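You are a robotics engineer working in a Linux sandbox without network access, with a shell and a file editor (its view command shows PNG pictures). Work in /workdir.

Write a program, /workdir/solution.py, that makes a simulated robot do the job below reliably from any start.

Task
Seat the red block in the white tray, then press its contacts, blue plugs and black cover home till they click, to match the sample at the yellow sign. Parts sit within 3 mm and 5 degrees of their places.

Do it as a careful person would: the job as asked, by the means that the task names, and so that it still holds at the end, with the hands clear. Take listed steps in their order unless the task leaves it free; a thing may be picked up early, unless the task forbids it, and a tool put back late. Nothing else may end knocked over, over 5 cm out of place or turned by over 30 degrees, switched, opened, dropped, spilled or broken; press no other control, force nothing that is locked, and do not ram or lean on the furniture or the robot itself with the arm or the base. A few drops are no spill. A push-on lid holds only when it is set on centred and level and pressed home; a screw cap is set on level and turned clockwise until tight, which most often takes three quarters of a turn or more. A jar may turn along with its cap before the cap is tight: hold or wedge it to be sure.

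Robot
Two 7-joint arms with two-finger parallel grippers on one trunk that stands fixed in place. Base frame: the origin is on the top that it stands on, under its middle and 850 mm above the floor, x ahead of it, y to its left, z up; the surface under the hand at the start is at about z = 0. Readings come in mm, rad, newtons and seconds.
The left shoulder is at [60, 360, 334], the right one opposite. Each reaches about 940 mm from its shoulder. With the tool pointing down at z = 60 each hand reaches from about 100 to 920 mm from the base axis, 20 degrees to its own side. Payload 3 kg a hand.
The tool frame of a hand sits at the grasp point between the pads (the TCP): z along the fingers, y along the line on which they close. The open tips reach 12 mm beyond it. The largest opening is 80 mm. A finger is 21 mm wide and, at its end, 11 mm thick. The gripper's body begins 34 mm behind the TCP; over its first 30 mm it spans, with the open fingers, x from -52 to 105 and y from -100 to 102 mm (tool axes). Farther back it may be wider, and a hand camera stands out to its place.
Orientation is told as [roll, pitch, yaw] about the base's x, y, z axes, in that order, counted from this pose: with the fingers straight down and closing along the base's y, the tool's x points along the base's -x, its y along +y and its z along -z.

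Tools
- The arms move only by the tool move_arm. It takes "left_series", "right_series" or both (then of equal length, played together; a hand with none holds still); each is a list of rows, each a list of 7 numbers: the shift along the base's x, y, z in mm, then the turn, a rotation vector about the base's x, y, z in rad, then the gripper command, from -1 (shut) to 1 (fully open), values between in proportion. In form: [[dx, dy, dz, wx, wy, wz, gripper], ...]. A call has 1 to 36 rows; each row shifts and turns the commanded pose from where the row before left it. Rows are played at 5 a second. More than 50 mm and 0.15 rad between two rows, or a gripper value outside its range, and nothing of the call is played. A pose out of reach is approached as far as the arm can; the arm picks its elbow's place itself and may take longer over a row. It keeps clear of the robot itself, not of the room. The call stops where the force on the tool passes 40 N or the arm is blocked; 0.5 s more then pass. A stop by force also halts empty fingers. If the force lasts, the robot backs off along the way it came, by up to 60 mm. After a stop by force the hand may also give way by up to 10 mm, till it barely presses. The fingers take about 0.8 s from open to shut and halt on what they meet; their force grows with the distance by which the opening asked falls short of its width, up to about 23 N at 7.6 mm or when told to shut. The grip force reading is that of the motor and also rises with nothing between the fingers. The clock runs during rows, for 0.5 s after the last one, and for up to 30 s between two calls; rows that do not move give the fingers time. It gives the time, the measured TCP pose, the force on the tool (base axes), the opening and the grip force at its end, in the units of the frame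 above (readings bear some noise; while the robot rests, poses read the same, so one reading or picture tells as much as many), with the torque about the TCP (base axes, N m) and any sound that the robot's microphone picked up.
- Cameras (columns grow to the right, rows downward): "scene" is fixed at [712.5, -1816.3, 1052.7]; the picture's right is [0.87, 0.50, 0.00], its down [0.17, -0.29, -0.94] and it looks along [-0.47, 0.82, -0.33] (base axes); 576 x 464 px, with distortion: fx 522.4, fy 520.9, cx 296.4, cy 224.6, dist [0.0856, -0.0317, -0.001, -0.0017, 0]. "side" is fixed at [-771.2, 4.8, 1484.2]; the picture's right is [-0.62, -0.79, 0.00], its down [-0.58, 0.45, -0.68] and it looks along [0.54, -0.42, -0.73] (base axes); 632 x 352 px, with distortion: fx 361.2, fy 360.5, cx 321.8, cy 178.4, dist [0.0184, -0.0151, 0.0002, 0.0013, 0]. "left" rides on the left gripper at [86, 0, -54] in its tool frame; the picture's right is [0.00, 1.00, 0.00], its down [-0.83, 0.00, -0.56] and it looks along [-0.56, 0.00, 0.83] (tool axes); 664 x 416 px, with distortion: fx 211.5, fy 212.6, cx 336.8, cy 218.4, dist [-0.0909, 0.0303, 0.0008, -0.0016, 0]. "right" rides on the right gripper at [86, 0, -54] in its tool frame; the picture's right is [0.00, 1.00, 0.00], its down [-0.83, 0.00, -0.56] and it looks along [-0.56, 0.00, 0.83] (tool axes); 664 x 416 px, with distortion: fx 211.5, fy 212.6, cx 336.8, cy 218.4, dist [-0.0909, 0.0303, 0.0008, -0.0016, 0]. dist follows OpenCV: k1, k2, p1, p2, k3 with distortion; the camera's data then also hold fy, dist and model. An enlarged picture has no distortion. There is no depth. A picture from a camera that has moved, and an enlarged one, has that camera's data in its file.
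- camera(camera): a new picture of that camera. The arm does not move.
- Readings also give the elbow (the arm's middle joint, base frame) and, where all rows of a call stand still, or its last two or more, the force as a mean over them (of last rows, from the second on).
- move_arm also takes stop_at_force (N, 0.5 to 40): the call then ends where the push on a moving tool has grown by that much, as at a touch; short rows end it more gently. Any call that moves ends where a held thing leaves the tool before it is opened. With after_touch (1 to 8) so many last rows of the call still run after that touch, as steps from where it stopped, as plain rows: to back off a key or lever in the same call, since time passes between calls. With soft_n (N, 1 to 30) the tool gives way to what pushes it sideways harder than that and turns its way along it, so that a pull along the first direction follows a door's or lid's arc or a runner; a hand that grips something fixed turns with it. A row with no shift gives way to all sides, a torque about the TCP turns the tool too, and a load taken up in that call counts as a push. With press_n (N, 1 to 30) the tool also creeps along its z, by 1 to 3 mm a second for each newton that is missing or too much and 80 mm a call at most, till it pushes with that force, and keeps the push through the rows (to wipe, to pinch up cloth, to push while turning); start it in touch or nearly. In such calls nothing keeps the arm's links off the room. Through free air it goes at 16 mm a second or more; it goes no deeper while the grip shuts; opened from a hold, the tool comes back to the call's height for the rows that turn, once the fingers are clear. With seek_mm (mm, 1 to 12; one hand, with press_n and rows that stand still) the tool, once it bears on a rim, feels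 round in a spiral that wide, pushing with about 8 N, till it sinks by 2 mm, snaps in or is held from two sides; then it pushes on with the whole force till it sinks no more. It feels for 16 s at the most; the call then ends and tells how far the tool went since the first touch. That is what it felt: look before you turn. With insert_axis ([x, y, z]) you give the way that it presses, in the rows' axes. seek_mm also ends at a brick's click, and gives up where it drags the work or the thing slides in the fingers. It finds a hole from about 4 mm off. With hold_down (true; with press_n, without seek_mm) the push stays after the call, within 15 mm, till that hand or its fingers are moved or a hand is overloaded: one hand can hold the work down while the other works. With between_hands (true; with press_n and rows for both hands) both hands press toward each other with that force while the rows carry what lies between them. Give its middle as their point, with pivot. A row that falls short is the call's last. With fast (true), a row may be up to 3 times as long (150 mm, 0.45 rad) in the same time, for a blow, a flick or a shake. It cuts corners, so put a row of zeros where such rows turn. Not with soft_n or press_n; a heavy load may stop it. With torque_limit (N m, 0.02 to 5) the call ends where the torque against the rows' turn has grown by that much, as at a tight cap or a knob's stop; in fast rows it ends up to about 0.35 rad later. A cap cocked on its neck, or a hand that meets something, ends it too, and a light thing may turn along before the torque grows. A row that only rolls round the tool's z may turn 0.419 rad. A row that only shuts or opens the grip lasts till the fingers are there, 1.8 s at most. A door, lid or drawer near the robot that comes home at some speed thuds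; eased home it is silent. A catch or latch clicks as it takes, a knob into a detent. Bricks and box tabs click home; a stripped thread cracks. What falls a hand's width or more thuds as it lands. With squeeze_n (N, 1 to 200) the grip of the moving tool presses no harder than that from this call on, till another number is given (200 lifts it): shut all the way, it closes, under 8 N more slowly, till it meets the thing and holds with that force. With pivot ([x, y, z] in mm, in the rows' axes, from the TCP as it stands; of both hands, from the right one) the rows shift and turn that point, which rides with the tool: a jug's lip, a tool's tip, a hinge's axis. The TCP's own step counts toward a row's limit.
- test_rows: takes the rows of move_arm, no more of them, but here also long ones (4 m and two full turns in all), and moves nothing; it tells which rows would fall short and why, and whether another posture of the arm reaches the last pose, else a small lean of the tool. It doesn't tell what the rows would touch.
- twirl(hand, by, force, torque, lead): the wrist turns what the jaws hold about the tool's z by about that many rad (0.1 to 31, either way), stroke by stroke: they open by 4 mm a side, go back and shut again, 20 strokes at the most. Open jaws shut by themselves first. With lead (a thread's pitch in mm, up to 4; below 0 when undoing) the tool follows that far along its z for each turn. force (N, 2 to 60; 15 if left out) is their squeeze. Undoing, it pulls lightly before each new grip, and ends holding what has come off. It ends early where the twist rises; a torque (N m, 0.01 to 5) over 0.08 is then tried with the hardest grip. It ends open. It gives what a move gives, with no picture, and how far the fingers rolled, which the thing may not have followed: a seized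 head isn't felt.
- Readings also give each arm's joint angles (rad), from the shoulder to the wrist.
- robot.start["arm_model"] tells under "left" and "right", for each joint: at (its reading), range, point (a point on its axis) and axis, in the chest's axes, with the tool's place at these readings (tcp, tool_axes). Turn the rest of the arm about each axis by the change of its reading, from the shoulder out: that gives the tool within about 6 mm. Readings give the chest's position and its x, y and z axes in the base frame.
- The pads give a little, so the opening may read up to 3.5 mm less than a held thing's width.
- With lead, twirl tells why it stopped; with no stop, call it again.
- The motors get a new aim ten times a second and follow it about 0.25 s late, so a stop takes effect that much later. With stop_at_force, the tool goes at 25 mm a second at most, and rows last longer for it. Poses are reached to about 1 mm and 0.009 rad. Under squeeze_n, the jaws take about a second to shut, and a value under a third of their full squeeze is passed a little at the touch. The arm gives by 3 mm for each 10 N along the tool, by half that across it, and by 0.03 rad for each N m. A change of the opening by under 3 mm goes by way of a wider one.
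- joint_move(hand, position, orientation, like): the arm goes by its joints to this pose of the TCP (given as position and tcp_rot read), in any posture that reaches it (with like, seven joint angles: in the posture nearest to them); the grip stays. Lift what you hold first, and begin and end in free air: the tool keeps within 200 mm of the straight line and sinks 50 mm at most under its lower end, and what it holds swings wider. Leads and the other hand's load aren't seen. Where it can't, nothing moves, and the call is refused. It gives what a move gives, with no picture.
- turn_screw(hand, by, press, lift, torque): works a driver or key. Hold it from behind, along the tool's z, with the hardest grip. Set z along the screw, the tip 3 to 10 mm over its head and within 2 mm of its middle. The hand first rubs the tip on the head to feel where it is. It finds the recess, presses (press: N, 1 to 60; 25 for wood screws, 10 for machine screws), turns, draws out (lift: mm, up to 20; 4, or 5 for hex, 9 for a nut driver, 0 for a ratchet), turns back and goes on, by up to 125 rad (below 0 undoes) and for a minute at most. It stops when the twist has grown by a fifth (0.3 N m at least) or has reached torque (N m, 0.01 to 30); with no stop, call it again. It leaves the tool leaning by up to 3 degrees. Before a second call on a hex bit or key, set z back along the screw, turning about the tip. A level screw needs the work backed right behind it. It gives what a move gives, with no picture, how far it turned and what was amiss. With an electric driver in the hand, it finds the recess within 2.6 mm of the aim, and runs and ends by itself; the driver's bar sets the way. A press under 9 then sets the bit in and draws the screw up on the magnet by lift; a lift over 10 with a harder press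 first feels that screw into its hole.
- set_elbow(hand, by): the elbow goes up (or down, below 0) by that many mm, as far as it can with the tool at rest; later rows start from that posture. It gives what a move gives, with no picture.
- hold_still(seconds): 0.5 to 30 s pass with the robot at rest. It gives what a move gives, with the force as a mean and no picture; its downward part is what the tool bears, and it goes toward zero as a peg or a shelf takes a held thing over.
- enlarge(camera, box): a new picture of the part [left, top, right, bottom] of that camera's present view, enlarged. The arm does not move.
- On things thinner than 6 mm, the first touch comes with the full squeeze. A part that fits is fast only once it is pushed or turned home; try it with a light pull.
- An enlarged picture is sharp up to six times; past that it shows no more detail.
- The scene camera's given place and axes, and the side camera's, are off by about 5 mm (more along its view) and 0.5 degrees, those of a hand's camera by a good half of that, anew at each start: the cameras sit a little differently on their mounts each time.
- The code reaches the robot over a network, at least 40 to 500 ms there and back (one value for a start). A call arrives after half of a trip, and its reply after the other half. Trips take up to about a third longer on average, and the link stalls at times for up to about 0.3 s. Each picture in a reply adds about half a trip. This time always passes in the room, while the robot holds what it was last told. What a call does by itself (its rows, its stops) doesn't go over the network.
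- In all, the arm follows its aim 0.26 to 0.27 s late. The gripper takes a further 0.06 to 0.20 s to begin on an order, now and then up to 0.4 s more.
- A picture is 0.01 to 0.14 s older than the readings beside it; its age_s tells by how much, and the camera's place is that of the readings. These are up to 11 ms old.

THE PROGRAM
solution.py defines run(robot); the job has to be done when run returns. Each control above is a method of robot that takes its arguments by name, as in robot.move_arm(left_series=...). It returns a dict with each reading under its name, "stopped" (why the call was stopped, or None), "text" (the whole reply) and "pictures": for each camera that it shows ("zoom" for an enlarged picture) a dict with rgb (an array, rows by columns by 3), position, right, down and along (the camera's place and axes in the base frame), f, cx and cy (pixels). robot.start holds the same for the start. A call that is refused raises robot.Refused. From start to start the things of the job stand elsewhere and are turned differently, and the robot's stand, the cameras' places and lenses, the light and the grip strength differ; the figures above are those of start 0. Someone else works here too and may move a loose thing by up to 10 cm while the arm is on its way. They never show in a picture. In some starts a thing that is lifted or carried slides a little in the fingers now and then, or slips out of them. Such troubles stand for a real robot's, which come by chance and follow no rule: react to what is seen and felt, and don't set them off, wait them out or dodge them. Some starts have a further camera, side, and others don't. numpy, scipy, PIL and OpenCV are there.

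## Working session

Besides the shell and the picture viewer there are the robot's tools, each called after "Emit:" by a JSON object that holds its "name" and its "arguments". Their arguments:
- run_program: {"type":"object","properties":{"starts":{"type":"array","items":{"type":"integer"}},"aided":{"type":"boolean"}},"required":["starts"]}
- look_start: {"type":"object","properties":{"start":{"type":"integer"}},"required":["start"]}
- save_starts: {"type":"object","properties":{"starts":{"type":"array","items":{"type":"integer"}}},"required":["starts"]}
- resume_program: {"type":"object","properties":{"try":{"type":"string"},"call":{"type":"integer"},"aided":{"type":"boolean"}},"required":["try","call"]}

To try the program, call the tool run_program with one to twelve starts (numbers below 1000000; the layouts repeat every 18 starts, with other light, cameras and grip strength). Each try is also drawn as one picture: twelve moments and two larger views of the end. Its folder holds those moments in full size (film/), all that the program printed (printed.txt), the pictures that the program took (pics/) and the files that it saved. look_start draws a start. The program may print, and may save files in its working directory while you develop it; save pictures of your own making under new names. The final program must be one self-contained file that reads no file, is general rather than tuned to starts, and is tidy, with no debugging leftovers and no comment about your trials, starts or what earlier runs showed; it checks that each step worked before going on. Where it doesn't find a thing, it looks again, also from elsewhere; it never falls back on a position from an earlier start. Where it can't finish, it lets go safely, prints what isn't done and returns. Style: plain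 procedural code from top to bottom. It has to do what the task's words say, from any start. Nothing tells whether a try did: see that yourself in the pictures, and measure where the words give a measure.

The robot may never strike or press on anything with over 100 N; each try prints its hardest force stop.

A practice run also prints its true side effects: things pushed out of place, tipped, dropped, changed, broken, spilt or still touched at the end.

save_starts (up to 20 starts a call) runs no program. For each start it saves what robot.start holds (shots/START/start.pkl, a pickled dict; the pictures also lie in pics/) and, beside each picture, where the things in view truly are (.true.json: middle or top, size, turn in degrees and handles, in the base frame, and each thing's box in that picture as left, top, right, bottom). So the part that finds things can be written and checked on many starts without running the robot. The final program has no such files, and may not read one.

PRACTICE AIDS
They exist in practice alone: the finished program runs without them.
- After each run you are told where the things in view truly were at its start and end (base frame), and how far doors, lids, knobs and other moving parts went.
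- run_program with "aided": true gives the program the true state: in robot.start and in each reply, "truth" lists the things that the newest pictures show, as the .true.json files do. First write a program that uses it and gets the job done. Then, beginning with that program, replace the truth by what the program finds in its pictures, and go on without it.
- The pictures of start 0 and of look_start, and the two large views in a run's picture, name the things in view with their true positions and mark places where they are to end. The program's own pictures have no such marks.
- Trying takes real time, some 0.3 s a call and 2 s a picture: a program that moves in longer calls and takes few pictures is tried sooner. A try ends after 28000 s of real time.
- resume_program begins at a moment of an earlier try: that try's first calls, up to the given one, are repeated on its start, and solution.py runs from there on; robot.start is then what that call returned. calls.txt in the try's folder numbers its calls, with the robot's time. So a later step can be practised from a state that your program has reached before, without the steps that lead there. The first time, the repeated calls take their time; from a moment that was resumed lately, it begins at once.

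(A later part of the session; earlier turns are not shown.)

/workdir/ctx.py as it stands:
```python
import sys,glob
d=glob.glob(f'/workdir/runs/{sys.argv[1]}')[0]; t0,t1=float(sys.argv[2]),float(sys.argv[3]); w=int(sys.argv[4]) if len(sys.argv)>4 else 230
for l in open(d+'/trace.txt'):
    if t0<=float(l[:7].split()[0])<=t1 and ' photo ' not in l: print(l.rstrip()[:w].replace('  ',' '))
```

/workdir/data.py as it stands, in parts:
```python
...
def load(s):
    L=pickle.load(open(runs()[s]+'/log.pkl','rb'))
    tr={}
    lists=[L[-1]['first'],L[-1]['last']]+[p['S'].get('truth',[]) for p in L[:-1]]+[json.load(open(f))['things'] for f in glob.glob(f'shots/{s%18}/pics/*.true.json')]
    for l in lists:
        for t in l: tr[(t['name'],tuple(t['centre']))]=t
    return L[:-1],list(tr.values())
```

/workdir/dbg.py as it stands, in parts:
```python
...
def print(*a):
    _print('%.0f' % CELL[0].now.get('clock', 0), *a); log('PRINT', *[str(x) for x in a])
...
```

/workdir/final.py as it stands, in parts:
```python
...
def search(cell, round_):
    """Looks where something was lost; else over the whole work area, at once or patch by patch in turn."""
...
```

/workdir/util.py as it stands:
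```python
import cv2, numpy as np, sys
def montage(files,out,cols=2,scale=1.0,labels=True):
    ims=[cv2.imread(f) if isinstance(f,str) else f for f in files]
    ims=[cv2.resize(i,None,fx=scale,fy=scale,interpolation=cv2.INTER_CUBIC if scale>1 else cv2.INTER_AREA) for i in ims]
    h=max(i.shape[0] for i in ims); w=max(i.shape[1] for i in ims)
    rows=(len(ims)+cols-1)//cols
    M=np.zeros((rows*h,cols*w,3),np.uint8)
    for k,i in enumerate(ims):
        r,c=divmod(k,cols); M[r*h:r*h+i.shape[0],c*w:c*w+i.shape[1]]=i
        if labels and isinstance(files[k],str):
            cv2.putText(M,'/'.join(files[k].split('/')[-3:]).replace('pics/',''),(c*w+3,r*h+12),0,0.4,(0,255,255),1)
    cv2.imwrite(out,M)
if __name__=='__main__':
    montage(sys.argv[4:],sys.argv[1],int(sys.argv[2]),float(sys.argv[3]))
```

```bash
cd /workdir && python3 ctx.py 021_start1 372 418 190 | sed 's/ e-\?[0-9]* \[[^]]*\]//' | grep -v find_pins; echo; python3 ctx.py 021_start6 404 432 190 | sed 's/ e-\?[0-9]* \[[^]]*\]//' | grep -v find_pins
```

```text
 375.4  play r 9 <343.2 149.8 59.7|45.6 0.1 0.2> err [ 2.8 1.5 -2.3] F [ 0.6 -0.6 -0.5] w 68.00
 376.8 elbow 131.46 -> 64.45 [ 116.5 -126.1 551.9] None
 376.8 grasp cover <331.9 139.8 -1.5|45.2 -0.0 0.0> [right,<340.4 148.3 15.5|45.2 -0.0 0.0>] 68
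 379.7  play r 6 4.0 <341.9 149.7 13.0|45.6 0.1 0.2> err [ 1.8 1.7 -2.5] F [-0.3 0.6 -0.1] w 68.00
 381.5  play r 1 <342.0 149.8 13.1|45.3 0.0 0.2> err [ 1.2 1.1 -1.4] F [-0.7 0.2 1. ] w 49.80
 381.5 closed <14.3 0.0 13.8|0.0 -0.7 0.0> 49.80
 385.4  play r 13 <574.0 66.8 113.5|114.5 0.6 0.0> err [-0.7 2.3 1.2] F [ 0.9 -0.7 -0.6] w 49.80
 385.4 base pic55 <490.6 -2.7 14.6|115.5 -0.0 -0.0> 0.82
 387.5  play r 4 <482.1 9.3 100.0|115.6 0.7 -0.1> err [-2.3 -1. -1.3] F [ 0.  0.2 -0.9] w 49.80
 388.5  play r 1 6.0 <484.6 9.8 93.1|115.6 0.7 -0.1> err [ 0.2 -0.5 -0.2] F [-0.4 0.6 0.2] w 49.80
 388.5 held <14.2 0.4 13.5|-0.1 -0.6 0.3>
 390.0  play r 2 5.0 <486.2 10.2 82.2|115.6 0.4 0.2> err [ 1.3 -0.2 -0.8] F [-0.3 -0.5 -0.8] w 49.80
 390.0 lower -0.79
 392.5  play r 12 4.0 <487.2 10.1 64.8|115.6 0.3 0.2> err [ 2.3 -0.3 11.8] F [-0.9 -0.2 -0.7] w 49.80 ['stopped in row 9 (right hand): the force on the tool changed
 392.5 lower 11.81
 393.4  play r 1 <486.8 9.1 94.5|115.5 0.6 0.4> err [-0.4 -1. -0.3] F [-0.5 0.4 -0.6] w 49.80
 393.4 PRINT cover: it did not go over the pins
 393.4 == seat_cover real 860 cpu 107
 395.5  play r 5 <395.0 -45.0 116.2|115.1 0.7 0.4> err [ 1.1 -2.9 4.2] F [ 0.1 0.4 -0.8] w 49.80
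 395.5 base pic57 <490.6 -1.5 14.6|115.0 -0.0 -0.0> 0.83
 397.6  play r 4 <484.4 13.4 101.4|115.1 0.7 0.4> err [-0.5 1.6 0.4] F [ 0.7 -0.5 -0.5] w 49.80
 398.7  play r 2 6.0 <485.0 12.4 91.6|114.8 0.5 0.2> err [ 0.1 0.6 -1.4] F [ 0. 0. -1.] w 49.80
 398.7 held <14.4 0.4 13.5|-0.1 -0.4 0.3>
 400.6  play r 2 5.0 <484.6 12.6 80.6|114.7 0.5 0.2> err [-0.3 0.8 -2.4] F [-0.2 -0.7 -0.5] w 49.80
 400.6 lower -2.44
 402.8  play r 12 4.0 <484.7 15.4 66.0|114.8 0.5 0.2> err [-0.2 3.6 13. ] F [0.7 0. 0. ] w 49.80 ['stopped in row 8 (right hand): the force on the tool changed by
 402.8 lower 12.96
 403.9  play r 1 <484.4 13.7 95.7|114.8 0.5 0.2> err [-0.3 -1.7 -0.3] F [ 0.5 -0.1 0.3] w 49.80
 403.9 PRINT cover: it did not go over the pins
 403.9 == seat_cover real 886 cpu 108
 406.0  play r 5 <396.0 -41.2 114.2|114.8 0.5 0.2> err [ 2. -0.5 2.2] F [-0.1 -0.7 0.4] w 49.80
 406.0 base pic59 <490.9 -1.4 14.6|115.0 -0.0 -0.0> 0.85
 408.1  play r 4 <484.7 13.2 98.7|115.1 0.3 0.4> err [-0.6 1.3 -2.3] F [ 0.3 -0.2 0.2] w 49.80
 409.1  play r 1 6.0 <484.5 12.9 92.4|115.1 0.3 0.4> err [-0.8 1. -0.6] F [ 0.  0.1 -0.5] w 49.80
 409.1 held <14.4 0.4 13.5|-0.1 -0.5 0.2>
 410.6  play r 2 5.0 <485.0 11.9 82.9|115.1 0.3 0.4> err [-0.3 -0. -0.1] F [ 0.3 0.3 -0.8] w 49.80
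 410.6 lower -0.10
 413.7  play r 12 4.0 <485.1 10.3 53.5|114.8 0.5 0.2> err [-0.2 -1.6 0.5] F [ 0.2 0.6 -0.5] w 49.80
 413.7 lower 0.50
 414.9  play r 1 <485.1 10.3 53.5|114.8 0.5 0.2> err [-0.1 -1.  0.3] F [-1.  0.3 -0.1] w 58.50
 415.8  play r 1 <483.5 8.4 88.3|114.8 0.4 0.1> err [-1.7 -2.5 -0. ] F [-0.7 -0.9 0.2] w 58.50
 417.5  play r 1 <490.5 -3.0 87.2|114.8 0.1 -0.2> err [-0.4 -1.6 0.6] F [ 0.4 -0.1 1.1] w 37.50

 406.6  play r 6 4.0 <362.1 154.8 17.4|55.0 0.0 -0.2> err [-0.7 0.4 1.2] F [ 0.  0. -0.1] w 68.40
 408.4  play r 1 <362.1 154.8 17.5|55.0 0.0 -0.2> err [-0.4 0.3 0.8] F [ 0.3 -1.  0.4] w 49.60
 408.4 closed <41.9 -0.0 17.9|0.0 -0.3 0.0> 49.60
 412.3  play r 14 <350.8 -35.1 116.9|135.0 0.3 0.1> err [-1.4 -0.7 0.9] F [0.2 0.1 0.2] w 49.60
 412.3 base pic61 <434.5 26.9 14.4|134.7 -0.0 -0.0> 0.82
 414.0  play r 4 <404.5 56.2 105.2|134.8 0.4 0.1> err [-0.4 -0.5 0.1] F [ 0.2 0.3 -0.8] w 49.60
 415.1  play r 2 6.0 <405.2 56.8 96.7|134.6 0.3 -0.1> err [ 0.3 0.1 -0.4] F [ 0.2 -0.3 -1.2] w 49.60
 415.1 held <42.1 0.0 17.5|-0.3 -0.0 0.1>
 416.3  play r 2 5.0 <405.2 56.8 87.3|134.3 0.0 -0.1> err [ 0.1 -0.1 0.4] F [-0.3 -0.3 0. ] w 49.60
 416.3 lower 0.39
 418.9  play r 13 4.0 <405.8 57.3 68.3|134.3 0.0 -0.1> err [ 0.7 0.4 11.4] F [ 0.1 0.5 -1.4] w 49.60 ['stopped in row 10 (right hand): the force on the tool chang
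 418.9 lower 11.39
 420.5  play r 1 <405.4 57.6 98.2|134.3 0.0 -0.1> err [-0.4 0.3 -0.1] F [ 0.3 -0.3 -0.5] w 49.60
 420.5 PRINT cover: it did not go over the pins
 420.5 == seat_cover real 947 cpu 126
 422.6  play r 5 <352.4 -33.9 115.7|134.3 -0.2 0.2> err [-0.2 0.1 -0.2] F [ 0.2 0.4 -0.2] w 49.60
 422.6 base pic63 <434.7 26.8 14.4|134.7 -0.0 -0.0> 0.83
 424.3  play r 4 <405.7 56.4 105.0|134.3 -0.1 0.2> err [ 0.4 -0.5 0.1] F [ 0.7 0.2 -0.9] w 49.60
 425.4  play r 2 6.0 <405.6 57.3 97.2|134.2 -0.2 0.2> err [0.3 0.4 0.3] F [-0.2 -0.2 -0.8] w 49.60
 425.4 held <42.0 0.0 17.5|-0.3 -0.0 -0.1>
 426.7  play r 2 5.0 <405.1 57.3 86.5|134.3 -0.1 -0.3> err [-0.2 0.4 -0.4] F [-0.2 0.7 -0.7] w 49.60
 426.7 lower -0.39
 429.7  play r 12 4.0 <405.0 57.4 57.1|134.2 0.4 -0.2> err [-0.3 0.5 0.2] F [ 1. -1.2 0.2] w 49.60
 429.7 lower 0.21
 431.3  play r 1 <405.0 57.4 57.0|134.2 0.4 -0.2> err [-0.2 0.3 0. ] F [-0.4 -0.2 0.5] w 58.50
```

```bash
cd /workdir && python3 ctx.py 021_start4 110 137 330 | sed 's/ e-\?[0-9]* \[[^]]*\]//' | grep -v find_pins; grep noway runs/021_start4/trace.txt | cut -c1-60,100-230;  python3 ctx.py 021_start4 357 470 170 | grep "grasp\|closed\|PRINT\|base\|==" 
```

```text
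 110.2  play r 1 <347.1 -446.6 21.3|76.8 -0.0 0.1> err [-0.  0.3 -0.6] F [-0.1 0.2 0.1] w 49.80
 110.2 closed <0.5 -0.0 22.1|0.0 -0.1 -0.0> 49.80
 114.7  play r 16 <349.9 -153.2 105.5|167.0 0.2 0.0> err [-0.3 -0.2 0.1] F [ 0.5 -0.1 -1.1] w 49.80
 114.7 base pic16 <350.6 -232.1 -0.7|167.2 0.0 0.0> 0.93
 116.8  play r 2 <350.2 -232.3 87.1|167.0 0.2 0.0> err [ 0.1 -0.3 0.7] F [ 0.1 -0.1 -0.8] w 49.80
 116.8 held <0.6 -0.5 21.7|0.2 -0.1 -0.0>
 119.1  play r 5 5.0 <350.4 -231.8 49.2|167.5 0.2 0.0> err [0.5 0.7 0.2] F [ 1.2 -1.4 -1. ] w 49.80
 119.1 lower 0.18
 120.6  play r 8 7.0 <350.3 -231.5 44.9|167.5 0.2 0.0> err [ 0.4 1. 11.7] F [ 0.1 1. -1.9] w 49.80 ['stopped in row 5 (right hand): the force on the tool changed by as muc']
 120.6 lower 8.88
 121.8  play r 7 9.0 <349.6 -231.8 43.8|167.5 0.2 0.0> err [-0.3 0.7 11.4] F [ 0.7 -0.3 -1.1] w 49.80 ['stopped in row 3 (right hand): the force on the tool changed by as muc']
 121.8 lower 7.78
 135.4  play r 2 <349.4 -230.2 36.5|168.3 0.3 0.1> err [-0.2 1.6 -7.3] F [-0.4 -0.7 -0.4] w 49.80 ['the right tool went since the first touch: [-0.3, 1.8, -0.1]', 'stops so far: 1, the hardest at 40 N', 'stopped in row 2 (right hand): the force on the tool passed its limit ']
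 135.4 feel ['the right tool went since the first touch: [-0.3, 1.8, -0.1]', 'stops so far: 1, the hardest at 40 N', 'stopped in row 2 (right hand): the force on the tool passed its limit at 40 N (the readings are from after the stop); the commanded pose is now the measured one']
 136.4  play r 1 <349.4 -230.2 36.5|168.3 0.3 0.1> err [0. 0. 0.] F [ 0. -0.3 -0.8] w 58.90 ['stops so far: 1, the hardest at 40 N']
  85.0   noway r <279.3 82.3 202.5|-79.7 0.0 0.0> strain 1.1
 176.2   noway l <175.8 -260.3 62.0|-120.0 0.0 0.0> strain 05, 7, 8 (row 5: the arm would meet the robot's body; short by 40.0 mm and 0.052 rad; no clear posture reaches the last pose from he
 176.2   noway l <175.8 -260.3 62.0|-135.0 0.0 0.0> strain 05, 8 (row 5: the arm would meet the other arm; short by 23.0 mm and 0.035 rad; no clear posture reaches the last pose from here; it
 176.2   noway l <175.8 -260.3 62.0|-105.0 0.0 0.0> strain 04, 5, 7, 8 (row 4: the arm would meet the robot's body; short by 15.0 mm and 0.035 rad; no clear posture reaches the last pose from
 176.2   noway l <175.8 -260.3 62.0|-150.0 0.0 0.0> strain 05 (row 5: the arm would meet the other arm; short by 23.0 mm and 0.052 rad; no clear posture reaches the last pose from here; it do
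 176.2   noway l <175.8 -260.3 62.0|-90.0 -0.0 0.0> strain 04, 5, 6, 9 (row 4: the arm would meet the robot's body; short by 5.0 mm and 0.017 rad; no clear posture reaches the last pose from 
 176.2   noway l <175.8 -260.3 62.0|-165.0 0.0 0.0> strain 06, 8, 9 (row 6: the arm would meet the other arm; short by 22.0 mm and 0.07 rad; no clear posture reaches the last pose from here; 
 176.2   noway l <175.8 -260.3 62.0|-75.0 -0.0 0.0> strain 0 5, 6, 7, 8, 10, 11 (row 5: the arm would meet the robot's body; short by 11.0 mm and 0.052 rad; no clear posture reaches the last 
 176.2   noway l <175.8 -260.3 62.0|180.0 0.0 0.0> strain 0.7, 8, 10, 11 (row 7: the arm would meet the robot's body; short by 9.0 mm and 0.052 rad; no clear posture reaches the last pose fro
 176.2   noway l <175.8 -260.3 62.0|-60.0 -0.0 0.0> strain 0 6, 7, 8, 9, 10, 12, 13 (row 6: the arm would meet the robot's body; short by 7.0 mm and 0.052 rad; no clear posture reaches the la
 176.2   noway l <175.8 -260.3 62.0|165.0 0.0 0.0> strain 0.9, 10, 12, 13 (row 9: the arm would meet the robot's body; short by 20.0 mm and 0.122 rad; no clear posture reaches the last pose f
 176.2   noway l <175.8 -260.3 62.0|-45.0 -0.0 0.0> strain 0 7, 8, 9, 10, 11, 12, 14, 15 (row 7: the arm would meet the robot's body; short by 5.0 mm and 0.035 rad; no clear posture reaches t
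 176.2   noway l <175.8 -260.3 62.0|150.0 0.0 -0.0> strain 0 10, 11, 12, 14, 15 (row 10: the arm would meet the robot's body; short by 16.0 mm and 0.122 rad; no clear posture reaches the last
 176.2   noway l <175.8 -260.3 62.0|-30.0 -0.0 0.0> strain 0 9, 10, 11, 12, 13, 14, 16, 17 (row 9: the arm would meet the robot's body; short by 14.0 mm and 0.122 rad; no clear posture reache
 176.2   noway l <175.8 -260.3 62.0|135.0 0.0 -0.0> strain 0 10, 11, 12, 13, 14, 16, 17 (row 10: the arm would meet the robot's body; short by 5.0 mm and 0.052 rad; no clear posture reaches t
 176.2   noway l <175.8 -260.3 63.2|-120.0 -12.0 0.0> strainw 5 (row 5: the arm would meet the robot's body; short by 9.0 mm and 0.017 rad; another posture of the arm reaches the last pose)
 357.4 PRINT gold pin 8: its hole is out of reach with this grip
 357.4 == seat_pin 7 gold real 773 cpu 91
 357.4 == search_patch [ 267. -114.9  -0.9] real 773 cpu 91
 386.4 grasp gold <266.8 -114.8 -0.5|0.0 -0.1 0.3> [right,<266.8 -115.0 33.5|0.0 -0.0 0.0>] 22
 389.4 closed <-0.1 0.0 33.9|0.0 -0.2 -0.0> 5.00
 389.4 == put_down right real 839 cpu 105
 394.8 PRINT gold pin 8: its hole is out of reach with this grip
 394.8 == seat_pin 7 gold real 847 cpu 105
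 394.8 == search_patch [ 266.9 -115.9  -0.1] real 847 cpu 105
 435.9 grasp gold <268.0 -116.1 0.1|-0.0 -0.5 0.1> [left,<267.8 -116.1 34.1|-180.0 0.0 0.0>] 22
 439.2 closed <-0.9 0.0 35.7|-0.0 -0.1 0.0> 4.80
 441.4 base pic61 <349.8 -230.6 14.6|168.4 -0.0 0.0> 0.91
 449.6 == seat_pin 3 blue real 930 cpu 124
 461.2 grasp blue <170.1 -12.2 -0.0|-0.0 -0.4 -1.2> [left,<169.9 -11.6 35.4|180.0 12.0 0.0>] 22
 464.4 closed <-6.9 -0.0 36.2|0.0 -11.9 0.0> 6.60
 469.2 base pic65 <350.0 -230.7 14.7|168.4 -0.0 0.0> 0.91
```

```bash
cd /workdir && cat > t19.py <<'EOF'
import pickle,cv2,numpy as np
from util import montage
ims=[]
for s,cam in ((0,'scene'),(0,'side'),(4,'scene'),(16,'scene')):
    st=pickle.load(open(f'shots/{s}/start.pkl','rb'))
    if cam not in st['pictures']: continue
    p=st['pictures'][cam]; im=cv2.resize(p['rgb'][...,::-1].copy(),None,fx=1.3,fy=1.3)
    R=np.array([p['right'],p['down'],p['along']])
    def px(q):
        v=R@(np.array(q,float)-p['position']); return tuple((1.3*(v[:2]/v[2]*p['f']+[p['cx'],p['cy']])).astype(int).tolist())
    for q,c in (((565,564),(0,255,0)),((565,-564),(0,0,255)),((350,580),(255,255,0)),((350,-580),(255,0,255))):
        cv2.line(im,px((*q,0)),px((*q,410)),c,1); cv2.line(im,px((*q,410)),px((*q,680)),c,3)
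    ims.append(im)
montage(ims,'/tmp/m.png',2,1.0)
EOF
python3 t19.py; for s in $(seq 0 17); do python3 - <<EOF
import pickle,numpy as np
st=pickle.load(open('shots/$s/start.pkl','rb')); print($s,np.round(st['left_position']),np.round(st['right_position']),np.round(st['pictures']['scene']['position']))
EOF
done
```

```text
0 [540. 233. 335.] [ 614. -264.  333.] [  712. -1816.  1053.]
1 [560. 151. 298.] [ 484. -283.  306.] [-1304.   -90.  1496.]
2 [594. 240. 289.] [ 590. -204.  257.] [  763. -1846.   891.]
3 [513. 257. 347.] [ 635. -273.  249.] [  685. -2324.   924.]
4 [574.  -4. 287.] [ 339. -508.  337.] [ 518. 1203. 1160.]
5 [539. 268. 305.] [ 468. -240.  252.] [1600. -678.  991.]
6 [554. 204. 335.] [ 565. -309.  252.] [  622. -1726.  1302.]
7 [655. 149. 260.] [ 450. -251.  278.] [-1652.   600.  1221.]
8 [617. 266. 250.] [ 505. -276.  308.] [  734. -1452.   714.]
9 [638. 264. 261.] [ 611. -306.  244.] [  515. -1716.  1396.]
10 [607. 251. 277.] [ 489. -223.  273.] [1646.  201.  804.]
11 [559. 372. 245.] [ 559. -129.  346.] [  752. -1040.  1431.]
12 [641. 201. 244.] [ 564. -206.  305.] [  556. -1732.  1294.]
13 [571. 250. 271.] [ 557. -191.  273.] [1349. -197.  770.]
14 [636. 216. 267.] [ 649. -209.  349.] [-1669.   710.  1124.]
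15 [507. 318. 266.] [ 538. -139.  267.] [-1447.   365.  1050.]
16 [593. 316. 248.] [ 602. -183.  277.] [  675. -1764.  1112.]
17 [600.  74. 273.] [ 542. -387.  245.] [2034. -718.  998.]
```

View /tmp/m.png

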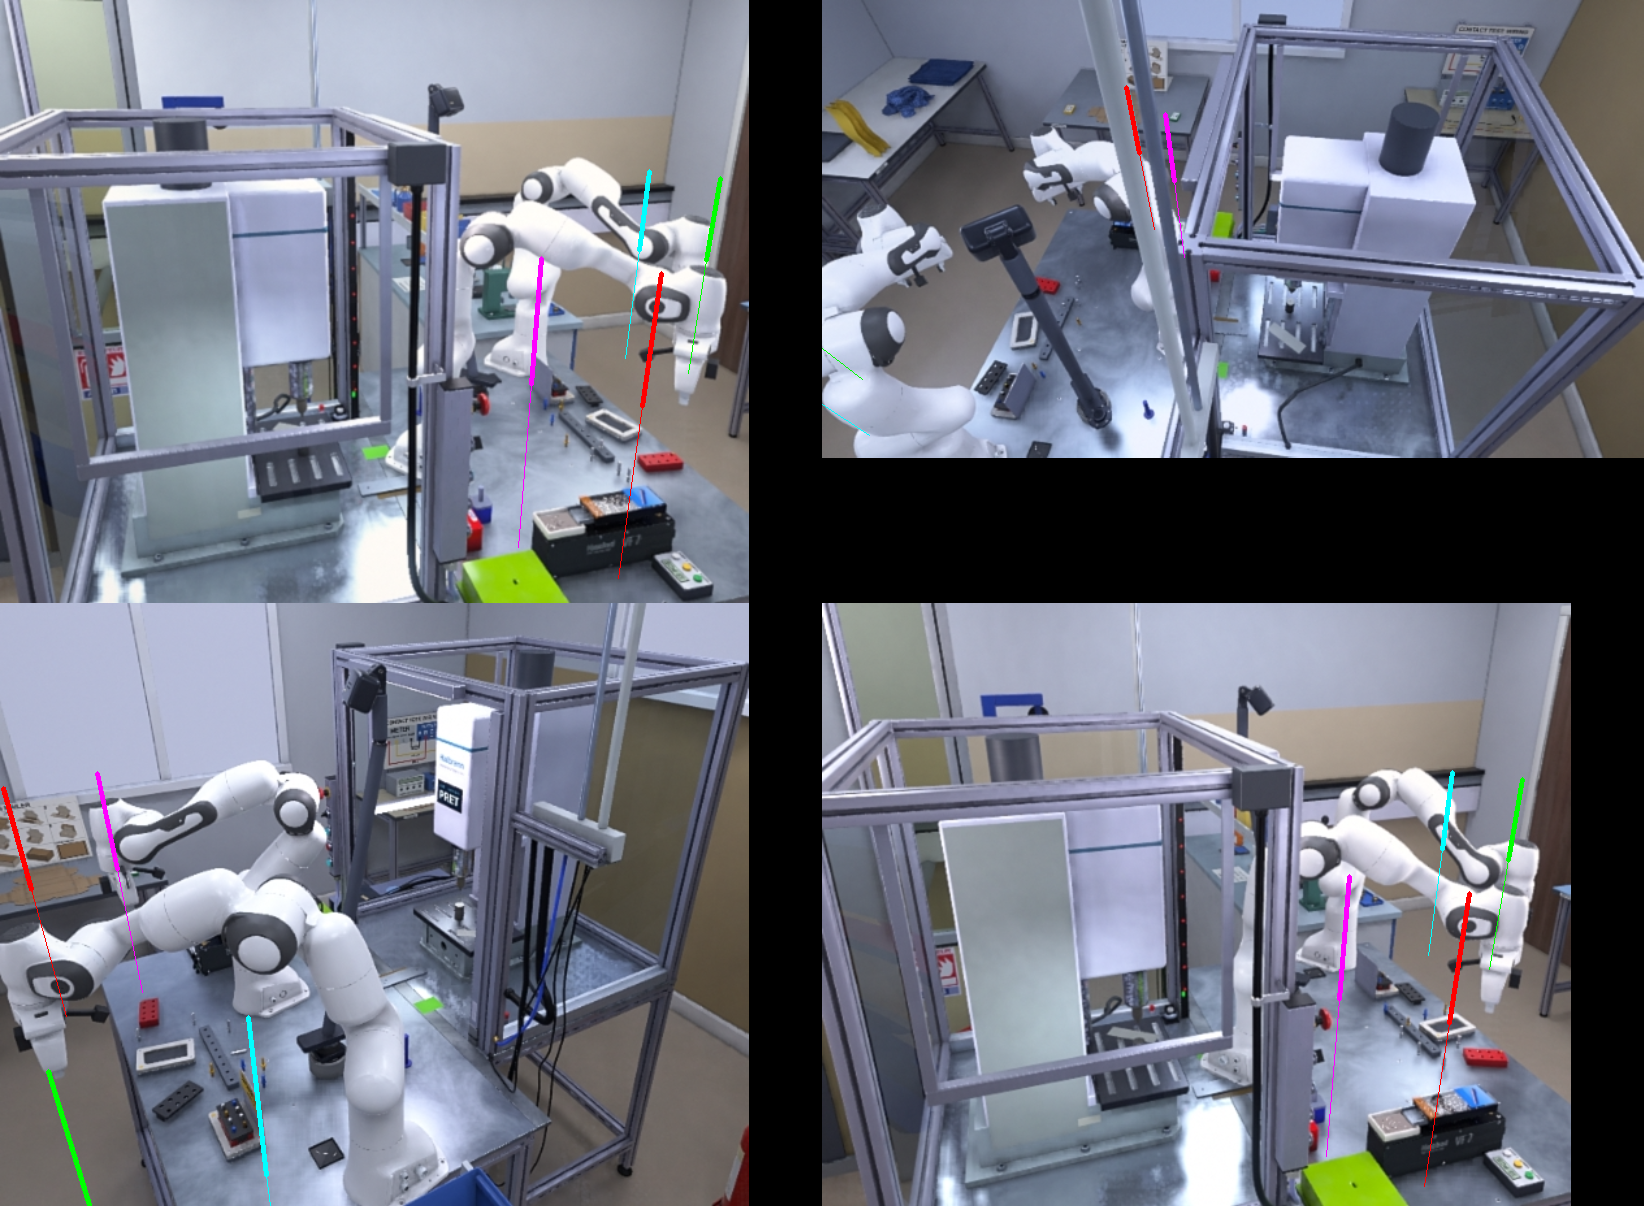

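```bash
cd /workdir && cat > elb.py <<'EOF'
import re,glob,sys,numpy as np
for d in sorted(glob.glob(f'runs/{sys.argv[1]}_*'),key=lambda d:int(d.split('start')[1])):
    R={'r':[],'l':[]}
    for l in open(d+'/trace.txt'):
        m=re.match(r'\s*([\d.]+)\s+play (\w) \d+ .*?<(\S+) (\S+) (\S+)\|.* e(-?\d+) \[([^]]*)\]',l)
        if m: R[m[2]].append([float(m[1]),*map(float,m.group(3,4,5,6)),*map(float,m[7].split())])
    out=d.split('/')[1]
    for h,sg in (('r',-1),('l',1)):
        a=np.array(R[h]); 
        if len(sys.argv)<3: a=a[a[:,2]*sg<330]
        if len(a)==0: continue
        i=np.argmax(a[:,6]*sg-0.5*a[:,5]); out+=f' | {h} t{a[i,0]:.0f} tool{a[i,1:4].round()} elbow{a[i,5:]} max|e| {np.abs(a[:,4]).max():.0f} minz {a[:,7].min():.0f}'
    print(out)
EOF
python3 elb.py 021
```

```text
021_start0 | r t416 tool[ 491. -318.  288.] elbow[  50. -354.  660.] max|e| 282 minz 461
021_start1 | r t195 tool[ 341. -112.  141.] elbow[ 131. -374.  653.] max|e| 210 minz 458
021_start2 | r t498 tool[ 558. -295.  275.] elbow[ 120. -357.  657.] max|e| 152 minz 465
021_start3 | r t458 tool[ 568. -262.  271.] elbow[ 138. -345.  652.] max|e| 114 minz 462
021_start4 | r t400 tool[ 309. -211.  223.] elbow[  16. -476.  638.] max|e| 164 minz 578 | l t300 tool[460.   0. 232.] elbow[224. 428. 608.] max|e| 195 minz 389
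021_start6 | r t301 tool[ 371. -132.  141.] elbow[ 144. -386.  651.] max|e| 172 minz 464
021_start11 | r t274 tool[ 302. -110.  140.] elbow[  66. -336.  660.] max|e| 138 minz 435 | l t231 tool[396. 273. 289.] elbow[-38. 397. 643.] max|e| 57 minz 624
021_start12 | r t357 tool[488.   7. 118.] elbow[ 338. -496.  433.] max|e| 300 minz 402
021_start13 | r t326 tool[208. -37. 142.] elbow[  -3. -301.  647.] max|e| 148 minz 466
021_start14 | r t388 tool[ 565. -294.  275.] elbow[ 127. -370.  654.] max|e| 132 minz 462
021_start16 | r t424 tool[ 542. -255.  274.] elbow[ 111. -352.  654.] max|e| 167 minz 496
021_start17 | r t401 tool[ 476. -264.  236.] elbow[  94. -454.  642.] max|e| 182 minz 525 | l t2 tool[591. 279. 312.] elbow[137. 345. 648.] max|e| 3 minz 648
```

```bash
cd /workdir && python3 - <<'EOF'
import re
for run in ('021_start12','021_start0','021_start1'):
    L=[l.rstrip() for l in open(f'runs/{run}/trace.txt') if ' play ' in l or 'elbow ' in l]
    for i,l in enumerate(L):
        m=re.search(r' e(-?\d+) \[',l)
        if m and abs(int(m[1]))>200:
            for k in L[i-2:i+3]: print(re.sub(r'err.*w [\d.]+','',k)[:130])
            print()
EOF
grep -n "joint" runs/021_start12/calls.txt | head -3; head -c 600 runs/021_start12/calls.txt
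```

```text
 329.5   play r 13  <138.6 72.1 140.7|120.3 0.0 -0.2>  e-14 [  90. -269.  644.]
 332.8   play r 10  <325.2 125.2 139.6|75.5 -0.2 0.1>  e-55 [ 190. -236.  607.]
 342.8   play r 11  <187.6 104.3 156.3|45.0 -36.0 0.2>  e-300 [ 372. -358.  432.]
 347.1   play r 12 6.0 <187.6 104.3 67.2|45.1 -36.0 0.1>  e-296 [ 376. -328.  402.]
 348.6  elbow -296.12 -> -232.28 [ 323.9 -276.3  513.8] None

 332.8   play r 10  <325.2 125.2 139.6|75.5 -0.2 0.1>  e-55 [ 190. -236.  607.]
 342.8   play r 11  <187.6 104.3 156.3|45.0 -36.0 0.2>  e-300 [ 372. -358.  432.]
 347.1   play r 12 6.0 <187.6 104.3 67.2|45.1 -36.0 0.1>  e-296 [ 376. -328.  402.]
 348.6  elbow -296.12 -> -232.28 [ 323.9 -276.3  513.8] None
 350.8   play r 4 4.0 <187.2 106.3 37.6|44.6 -36.0 0.1>  e-258 [ 350. -278.  459.]

 347.1   play r 12 6.0 <187.6 104.3 67.2|45.1 -36.0 0.1>  e-296 [ 376. -328.  402.]
 348.6  elbow -296.12 -> -232.28 [ 323.9 -276.3  513.8] None
 350.8   play r 4 4.0 <187.2 106.3 37.6|44.6 -36.0 0.1>  e-258 [ 350. -278.  459.]
 351.9   play r 1  <187.1 106.2 37.8|44.8 -35.9 -0.3>  e-258 [ 349. -279.  464.]
 356.6   play r 16  <487.9 6.9 117.8|48.6 -35.9 -0.2>  e-284 [ 338. -496.  433.]

 348.6  elbow -296.12 -> -232.28 [ 323.9 -276.3  513.8] None
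 350.8   play r 4 4.0 <187.2 106.3 37.6|44.6 -36.0 0.1>  e-258 [ 350. -278.  459.]
 351.9   play r 1  <187.1 106.2 37.8|44.8 -35.9 -0.3>  e-258 [ 349. -279.  464.]
 356.6   play r 16  <487.9 6.9 117.8|48.6 -35.9 -0.2>  e-284 [ 338. -496.  433.]
 358.6  elbow -283.78 -> -122.48 [ 285.4 -328.2  567.1] None

 350.8   play r 4 4.0 <187.2 106.3 37.6|44.6 -36.0 0.1>  e-258 [ 350. -278.  459.]
 351.9   play r 1  <187.1 106.2 37.8|44.8 -35.9 -0.3>  e-258 [ 349. -279.  464.]
 356.6   play r 16  <487.9 6.9 117.8|48.6 -35.9 -0.2>  e-284 [ 338. -496.  433.]
 358.6  elbow -283.78 -> -122.48 [ 285.4 -328.2  567.1] None
 361.1   play r 5 4.0 <489.0 0.5 79.8|48.3 -36.0 0.3>  e-167 [ 318. -361.  534.]

 339.3   play r 8  <165.1 41.4 138.9|134.6 -0.0 -0.2>  e4 [  76. -284.  650.]
 342.2   play r 9  <258.5 216.9 140.7|135.0 0.0 0.1>  e-30 [ 155. -175.  583.]
 352.8   play r 15  <206.0 87.0 66.0|75.1 -36.1 -0.1>  e-282 [ 357. -359.  461.]
 354.3  elbow -282.33 -> -173.02 [ 273.2 -264.9  564.1] None
 356.3   play r 4 4.0 <206.6 86.9 38.4|75.1 -36.0 -0.2>  e-206 [ 305. -273.  525.]

 352.8   play r 15  <206.0 87.0 66.0|75.1 -36.1 -0.1>  e-282 [ 357. -359.  461.]
 354.3  elbow -282.33 -> -173.02 [ 273.2 -264.9  564.1] None
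 356.3   play r 4 4.0 <206.6 86.9 38.4|75.1 -36.0 -0.2>  e-206 [ 305. -273.  525.]
 357.3   play r 1  <206.6 86.8 38.5|75.1 -36.0 -0.2>  e-206 [ 305. -273.  525.]
 361.0   play r 11  <387.1 97.2 115.8|49.4 -36.1 0.3>  e-191 [ 310. -338.  540.]

 354.3  elbow -282.33 -> -173.02 [ 273.2 -264.9  564.1] None
 356.3   play r 4 4.0 <206.6 86.9 38.4|75.1 -36.0 -0.2>  e-206 [ 305. -273.  525.]
 357.3   play r 1  <206.6 86.8 38.5|75.1 -36.0 -0.2>  e-206 [ 305. -273.  525.]
 361.0   play r 11  <387.1 97.2 115.8|49.4 -36.1 0.3>  e-191 [ 310. -338.  540.]
 362.4  elbow -190.68 -> -109.90 [ 255.5 -275.6  580.2] None

 114.8   play r 3  <512.6 -61.0 161.0|24.3 0.0 0.0>  e-23 [ 202. -294.  622.]
 119.9   play r 12  <122.5 119.2 150.0|112.8 0.0 -0.3>  e-40 [ 115. -246.  636.]
 123.2   play r 3  <35.9 149.5 150.1|112.7 0.1 -0.3>  e-206 [ 259. -215.  549.]
 124.2  elbow -205.92 -> -209.09 [ 262.6 -217.4  552. ] None
 132.0   play r 12  <367.8 -44.3 142.4|73.4 -0.1 0.0>  e-201 [ 264. -439.  574.]

 123.2   play r 3  <35.9 149.5 150.1|112.7 0.1 -0.3>  e-206 [ 259. -215.  549.]
 124.2  elbow -205.92 -> -209.09 [ 262.6 -217.4  552. ] None
 132.0   play r 12  <367.8 -44.3 142.4|73.4 -0.1 0.0>  e-201 [ 264. -439.  574.]
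 133.6  elbow -201.36 -> -63.38 [ 170.1 -337.9  639.1] None
 135.5   play r 3  <251.4 -11.6 139.9|73.2 -0.1 -0.1>  e-56 [ 139. -332.  652.]

 318.9   play r 4 4.0 <218.0 -67.6 34.9|135.0 -0.2 -0.2>  e91 [  47. -192.  613.]
 320.2   play r 1  <218.0 -67.6 34.9|135.1 -0.2 -0.1>  e91 [  47. -192.  613.]
 325.7   play r 14  <487.1 36.8 114.3|69.3 0.1 -0.1>  e210 [ 60. -73. 496.]
 327.5  elbow 209.90 -> 69.10 [ 163.6 -169.6  580. ] None
 329.9   play r 5 4.0 <486.3 39.2 78.2|69.3 0.1 -0.1>  e96 [ 158. -137.  552.]

1 1.9 s move_arm
2 4.3 s move_arm
3 6.1 s move_arm
4 6.3 s test_rows
5 8.4 s move_arm
6 8.6 s enlarge
7 13.3 s test_rows
8 15.9 s move_arm
9 16.0 s enlarge
10 16.4 s test_rows
11 22.5 s move_arm
12 22.7 s enlarge
13 23.0 s test_rows
14 26.3 s move_arm
15 26.5 s enlarge
16 26.8 s test_rows
17 28.5 s move_arm
18 28.7 s enlarge
19 31.4 s test_rows
20 33.2 s move_arm
21 33.3 s enlarge
22 33.7 s test_rows
23 36.5 s move_arm
24 36.7 s enlarge
25 37.0 s test_rows
26 39.7 s move_arm
27 39.9 s enlarge
28 40.3 s test_rows
29 42.4 s move_arm
30 42.5 s enlarge
31 69.2 s test_rows
32 72.0 s move_arm
33 72.
```

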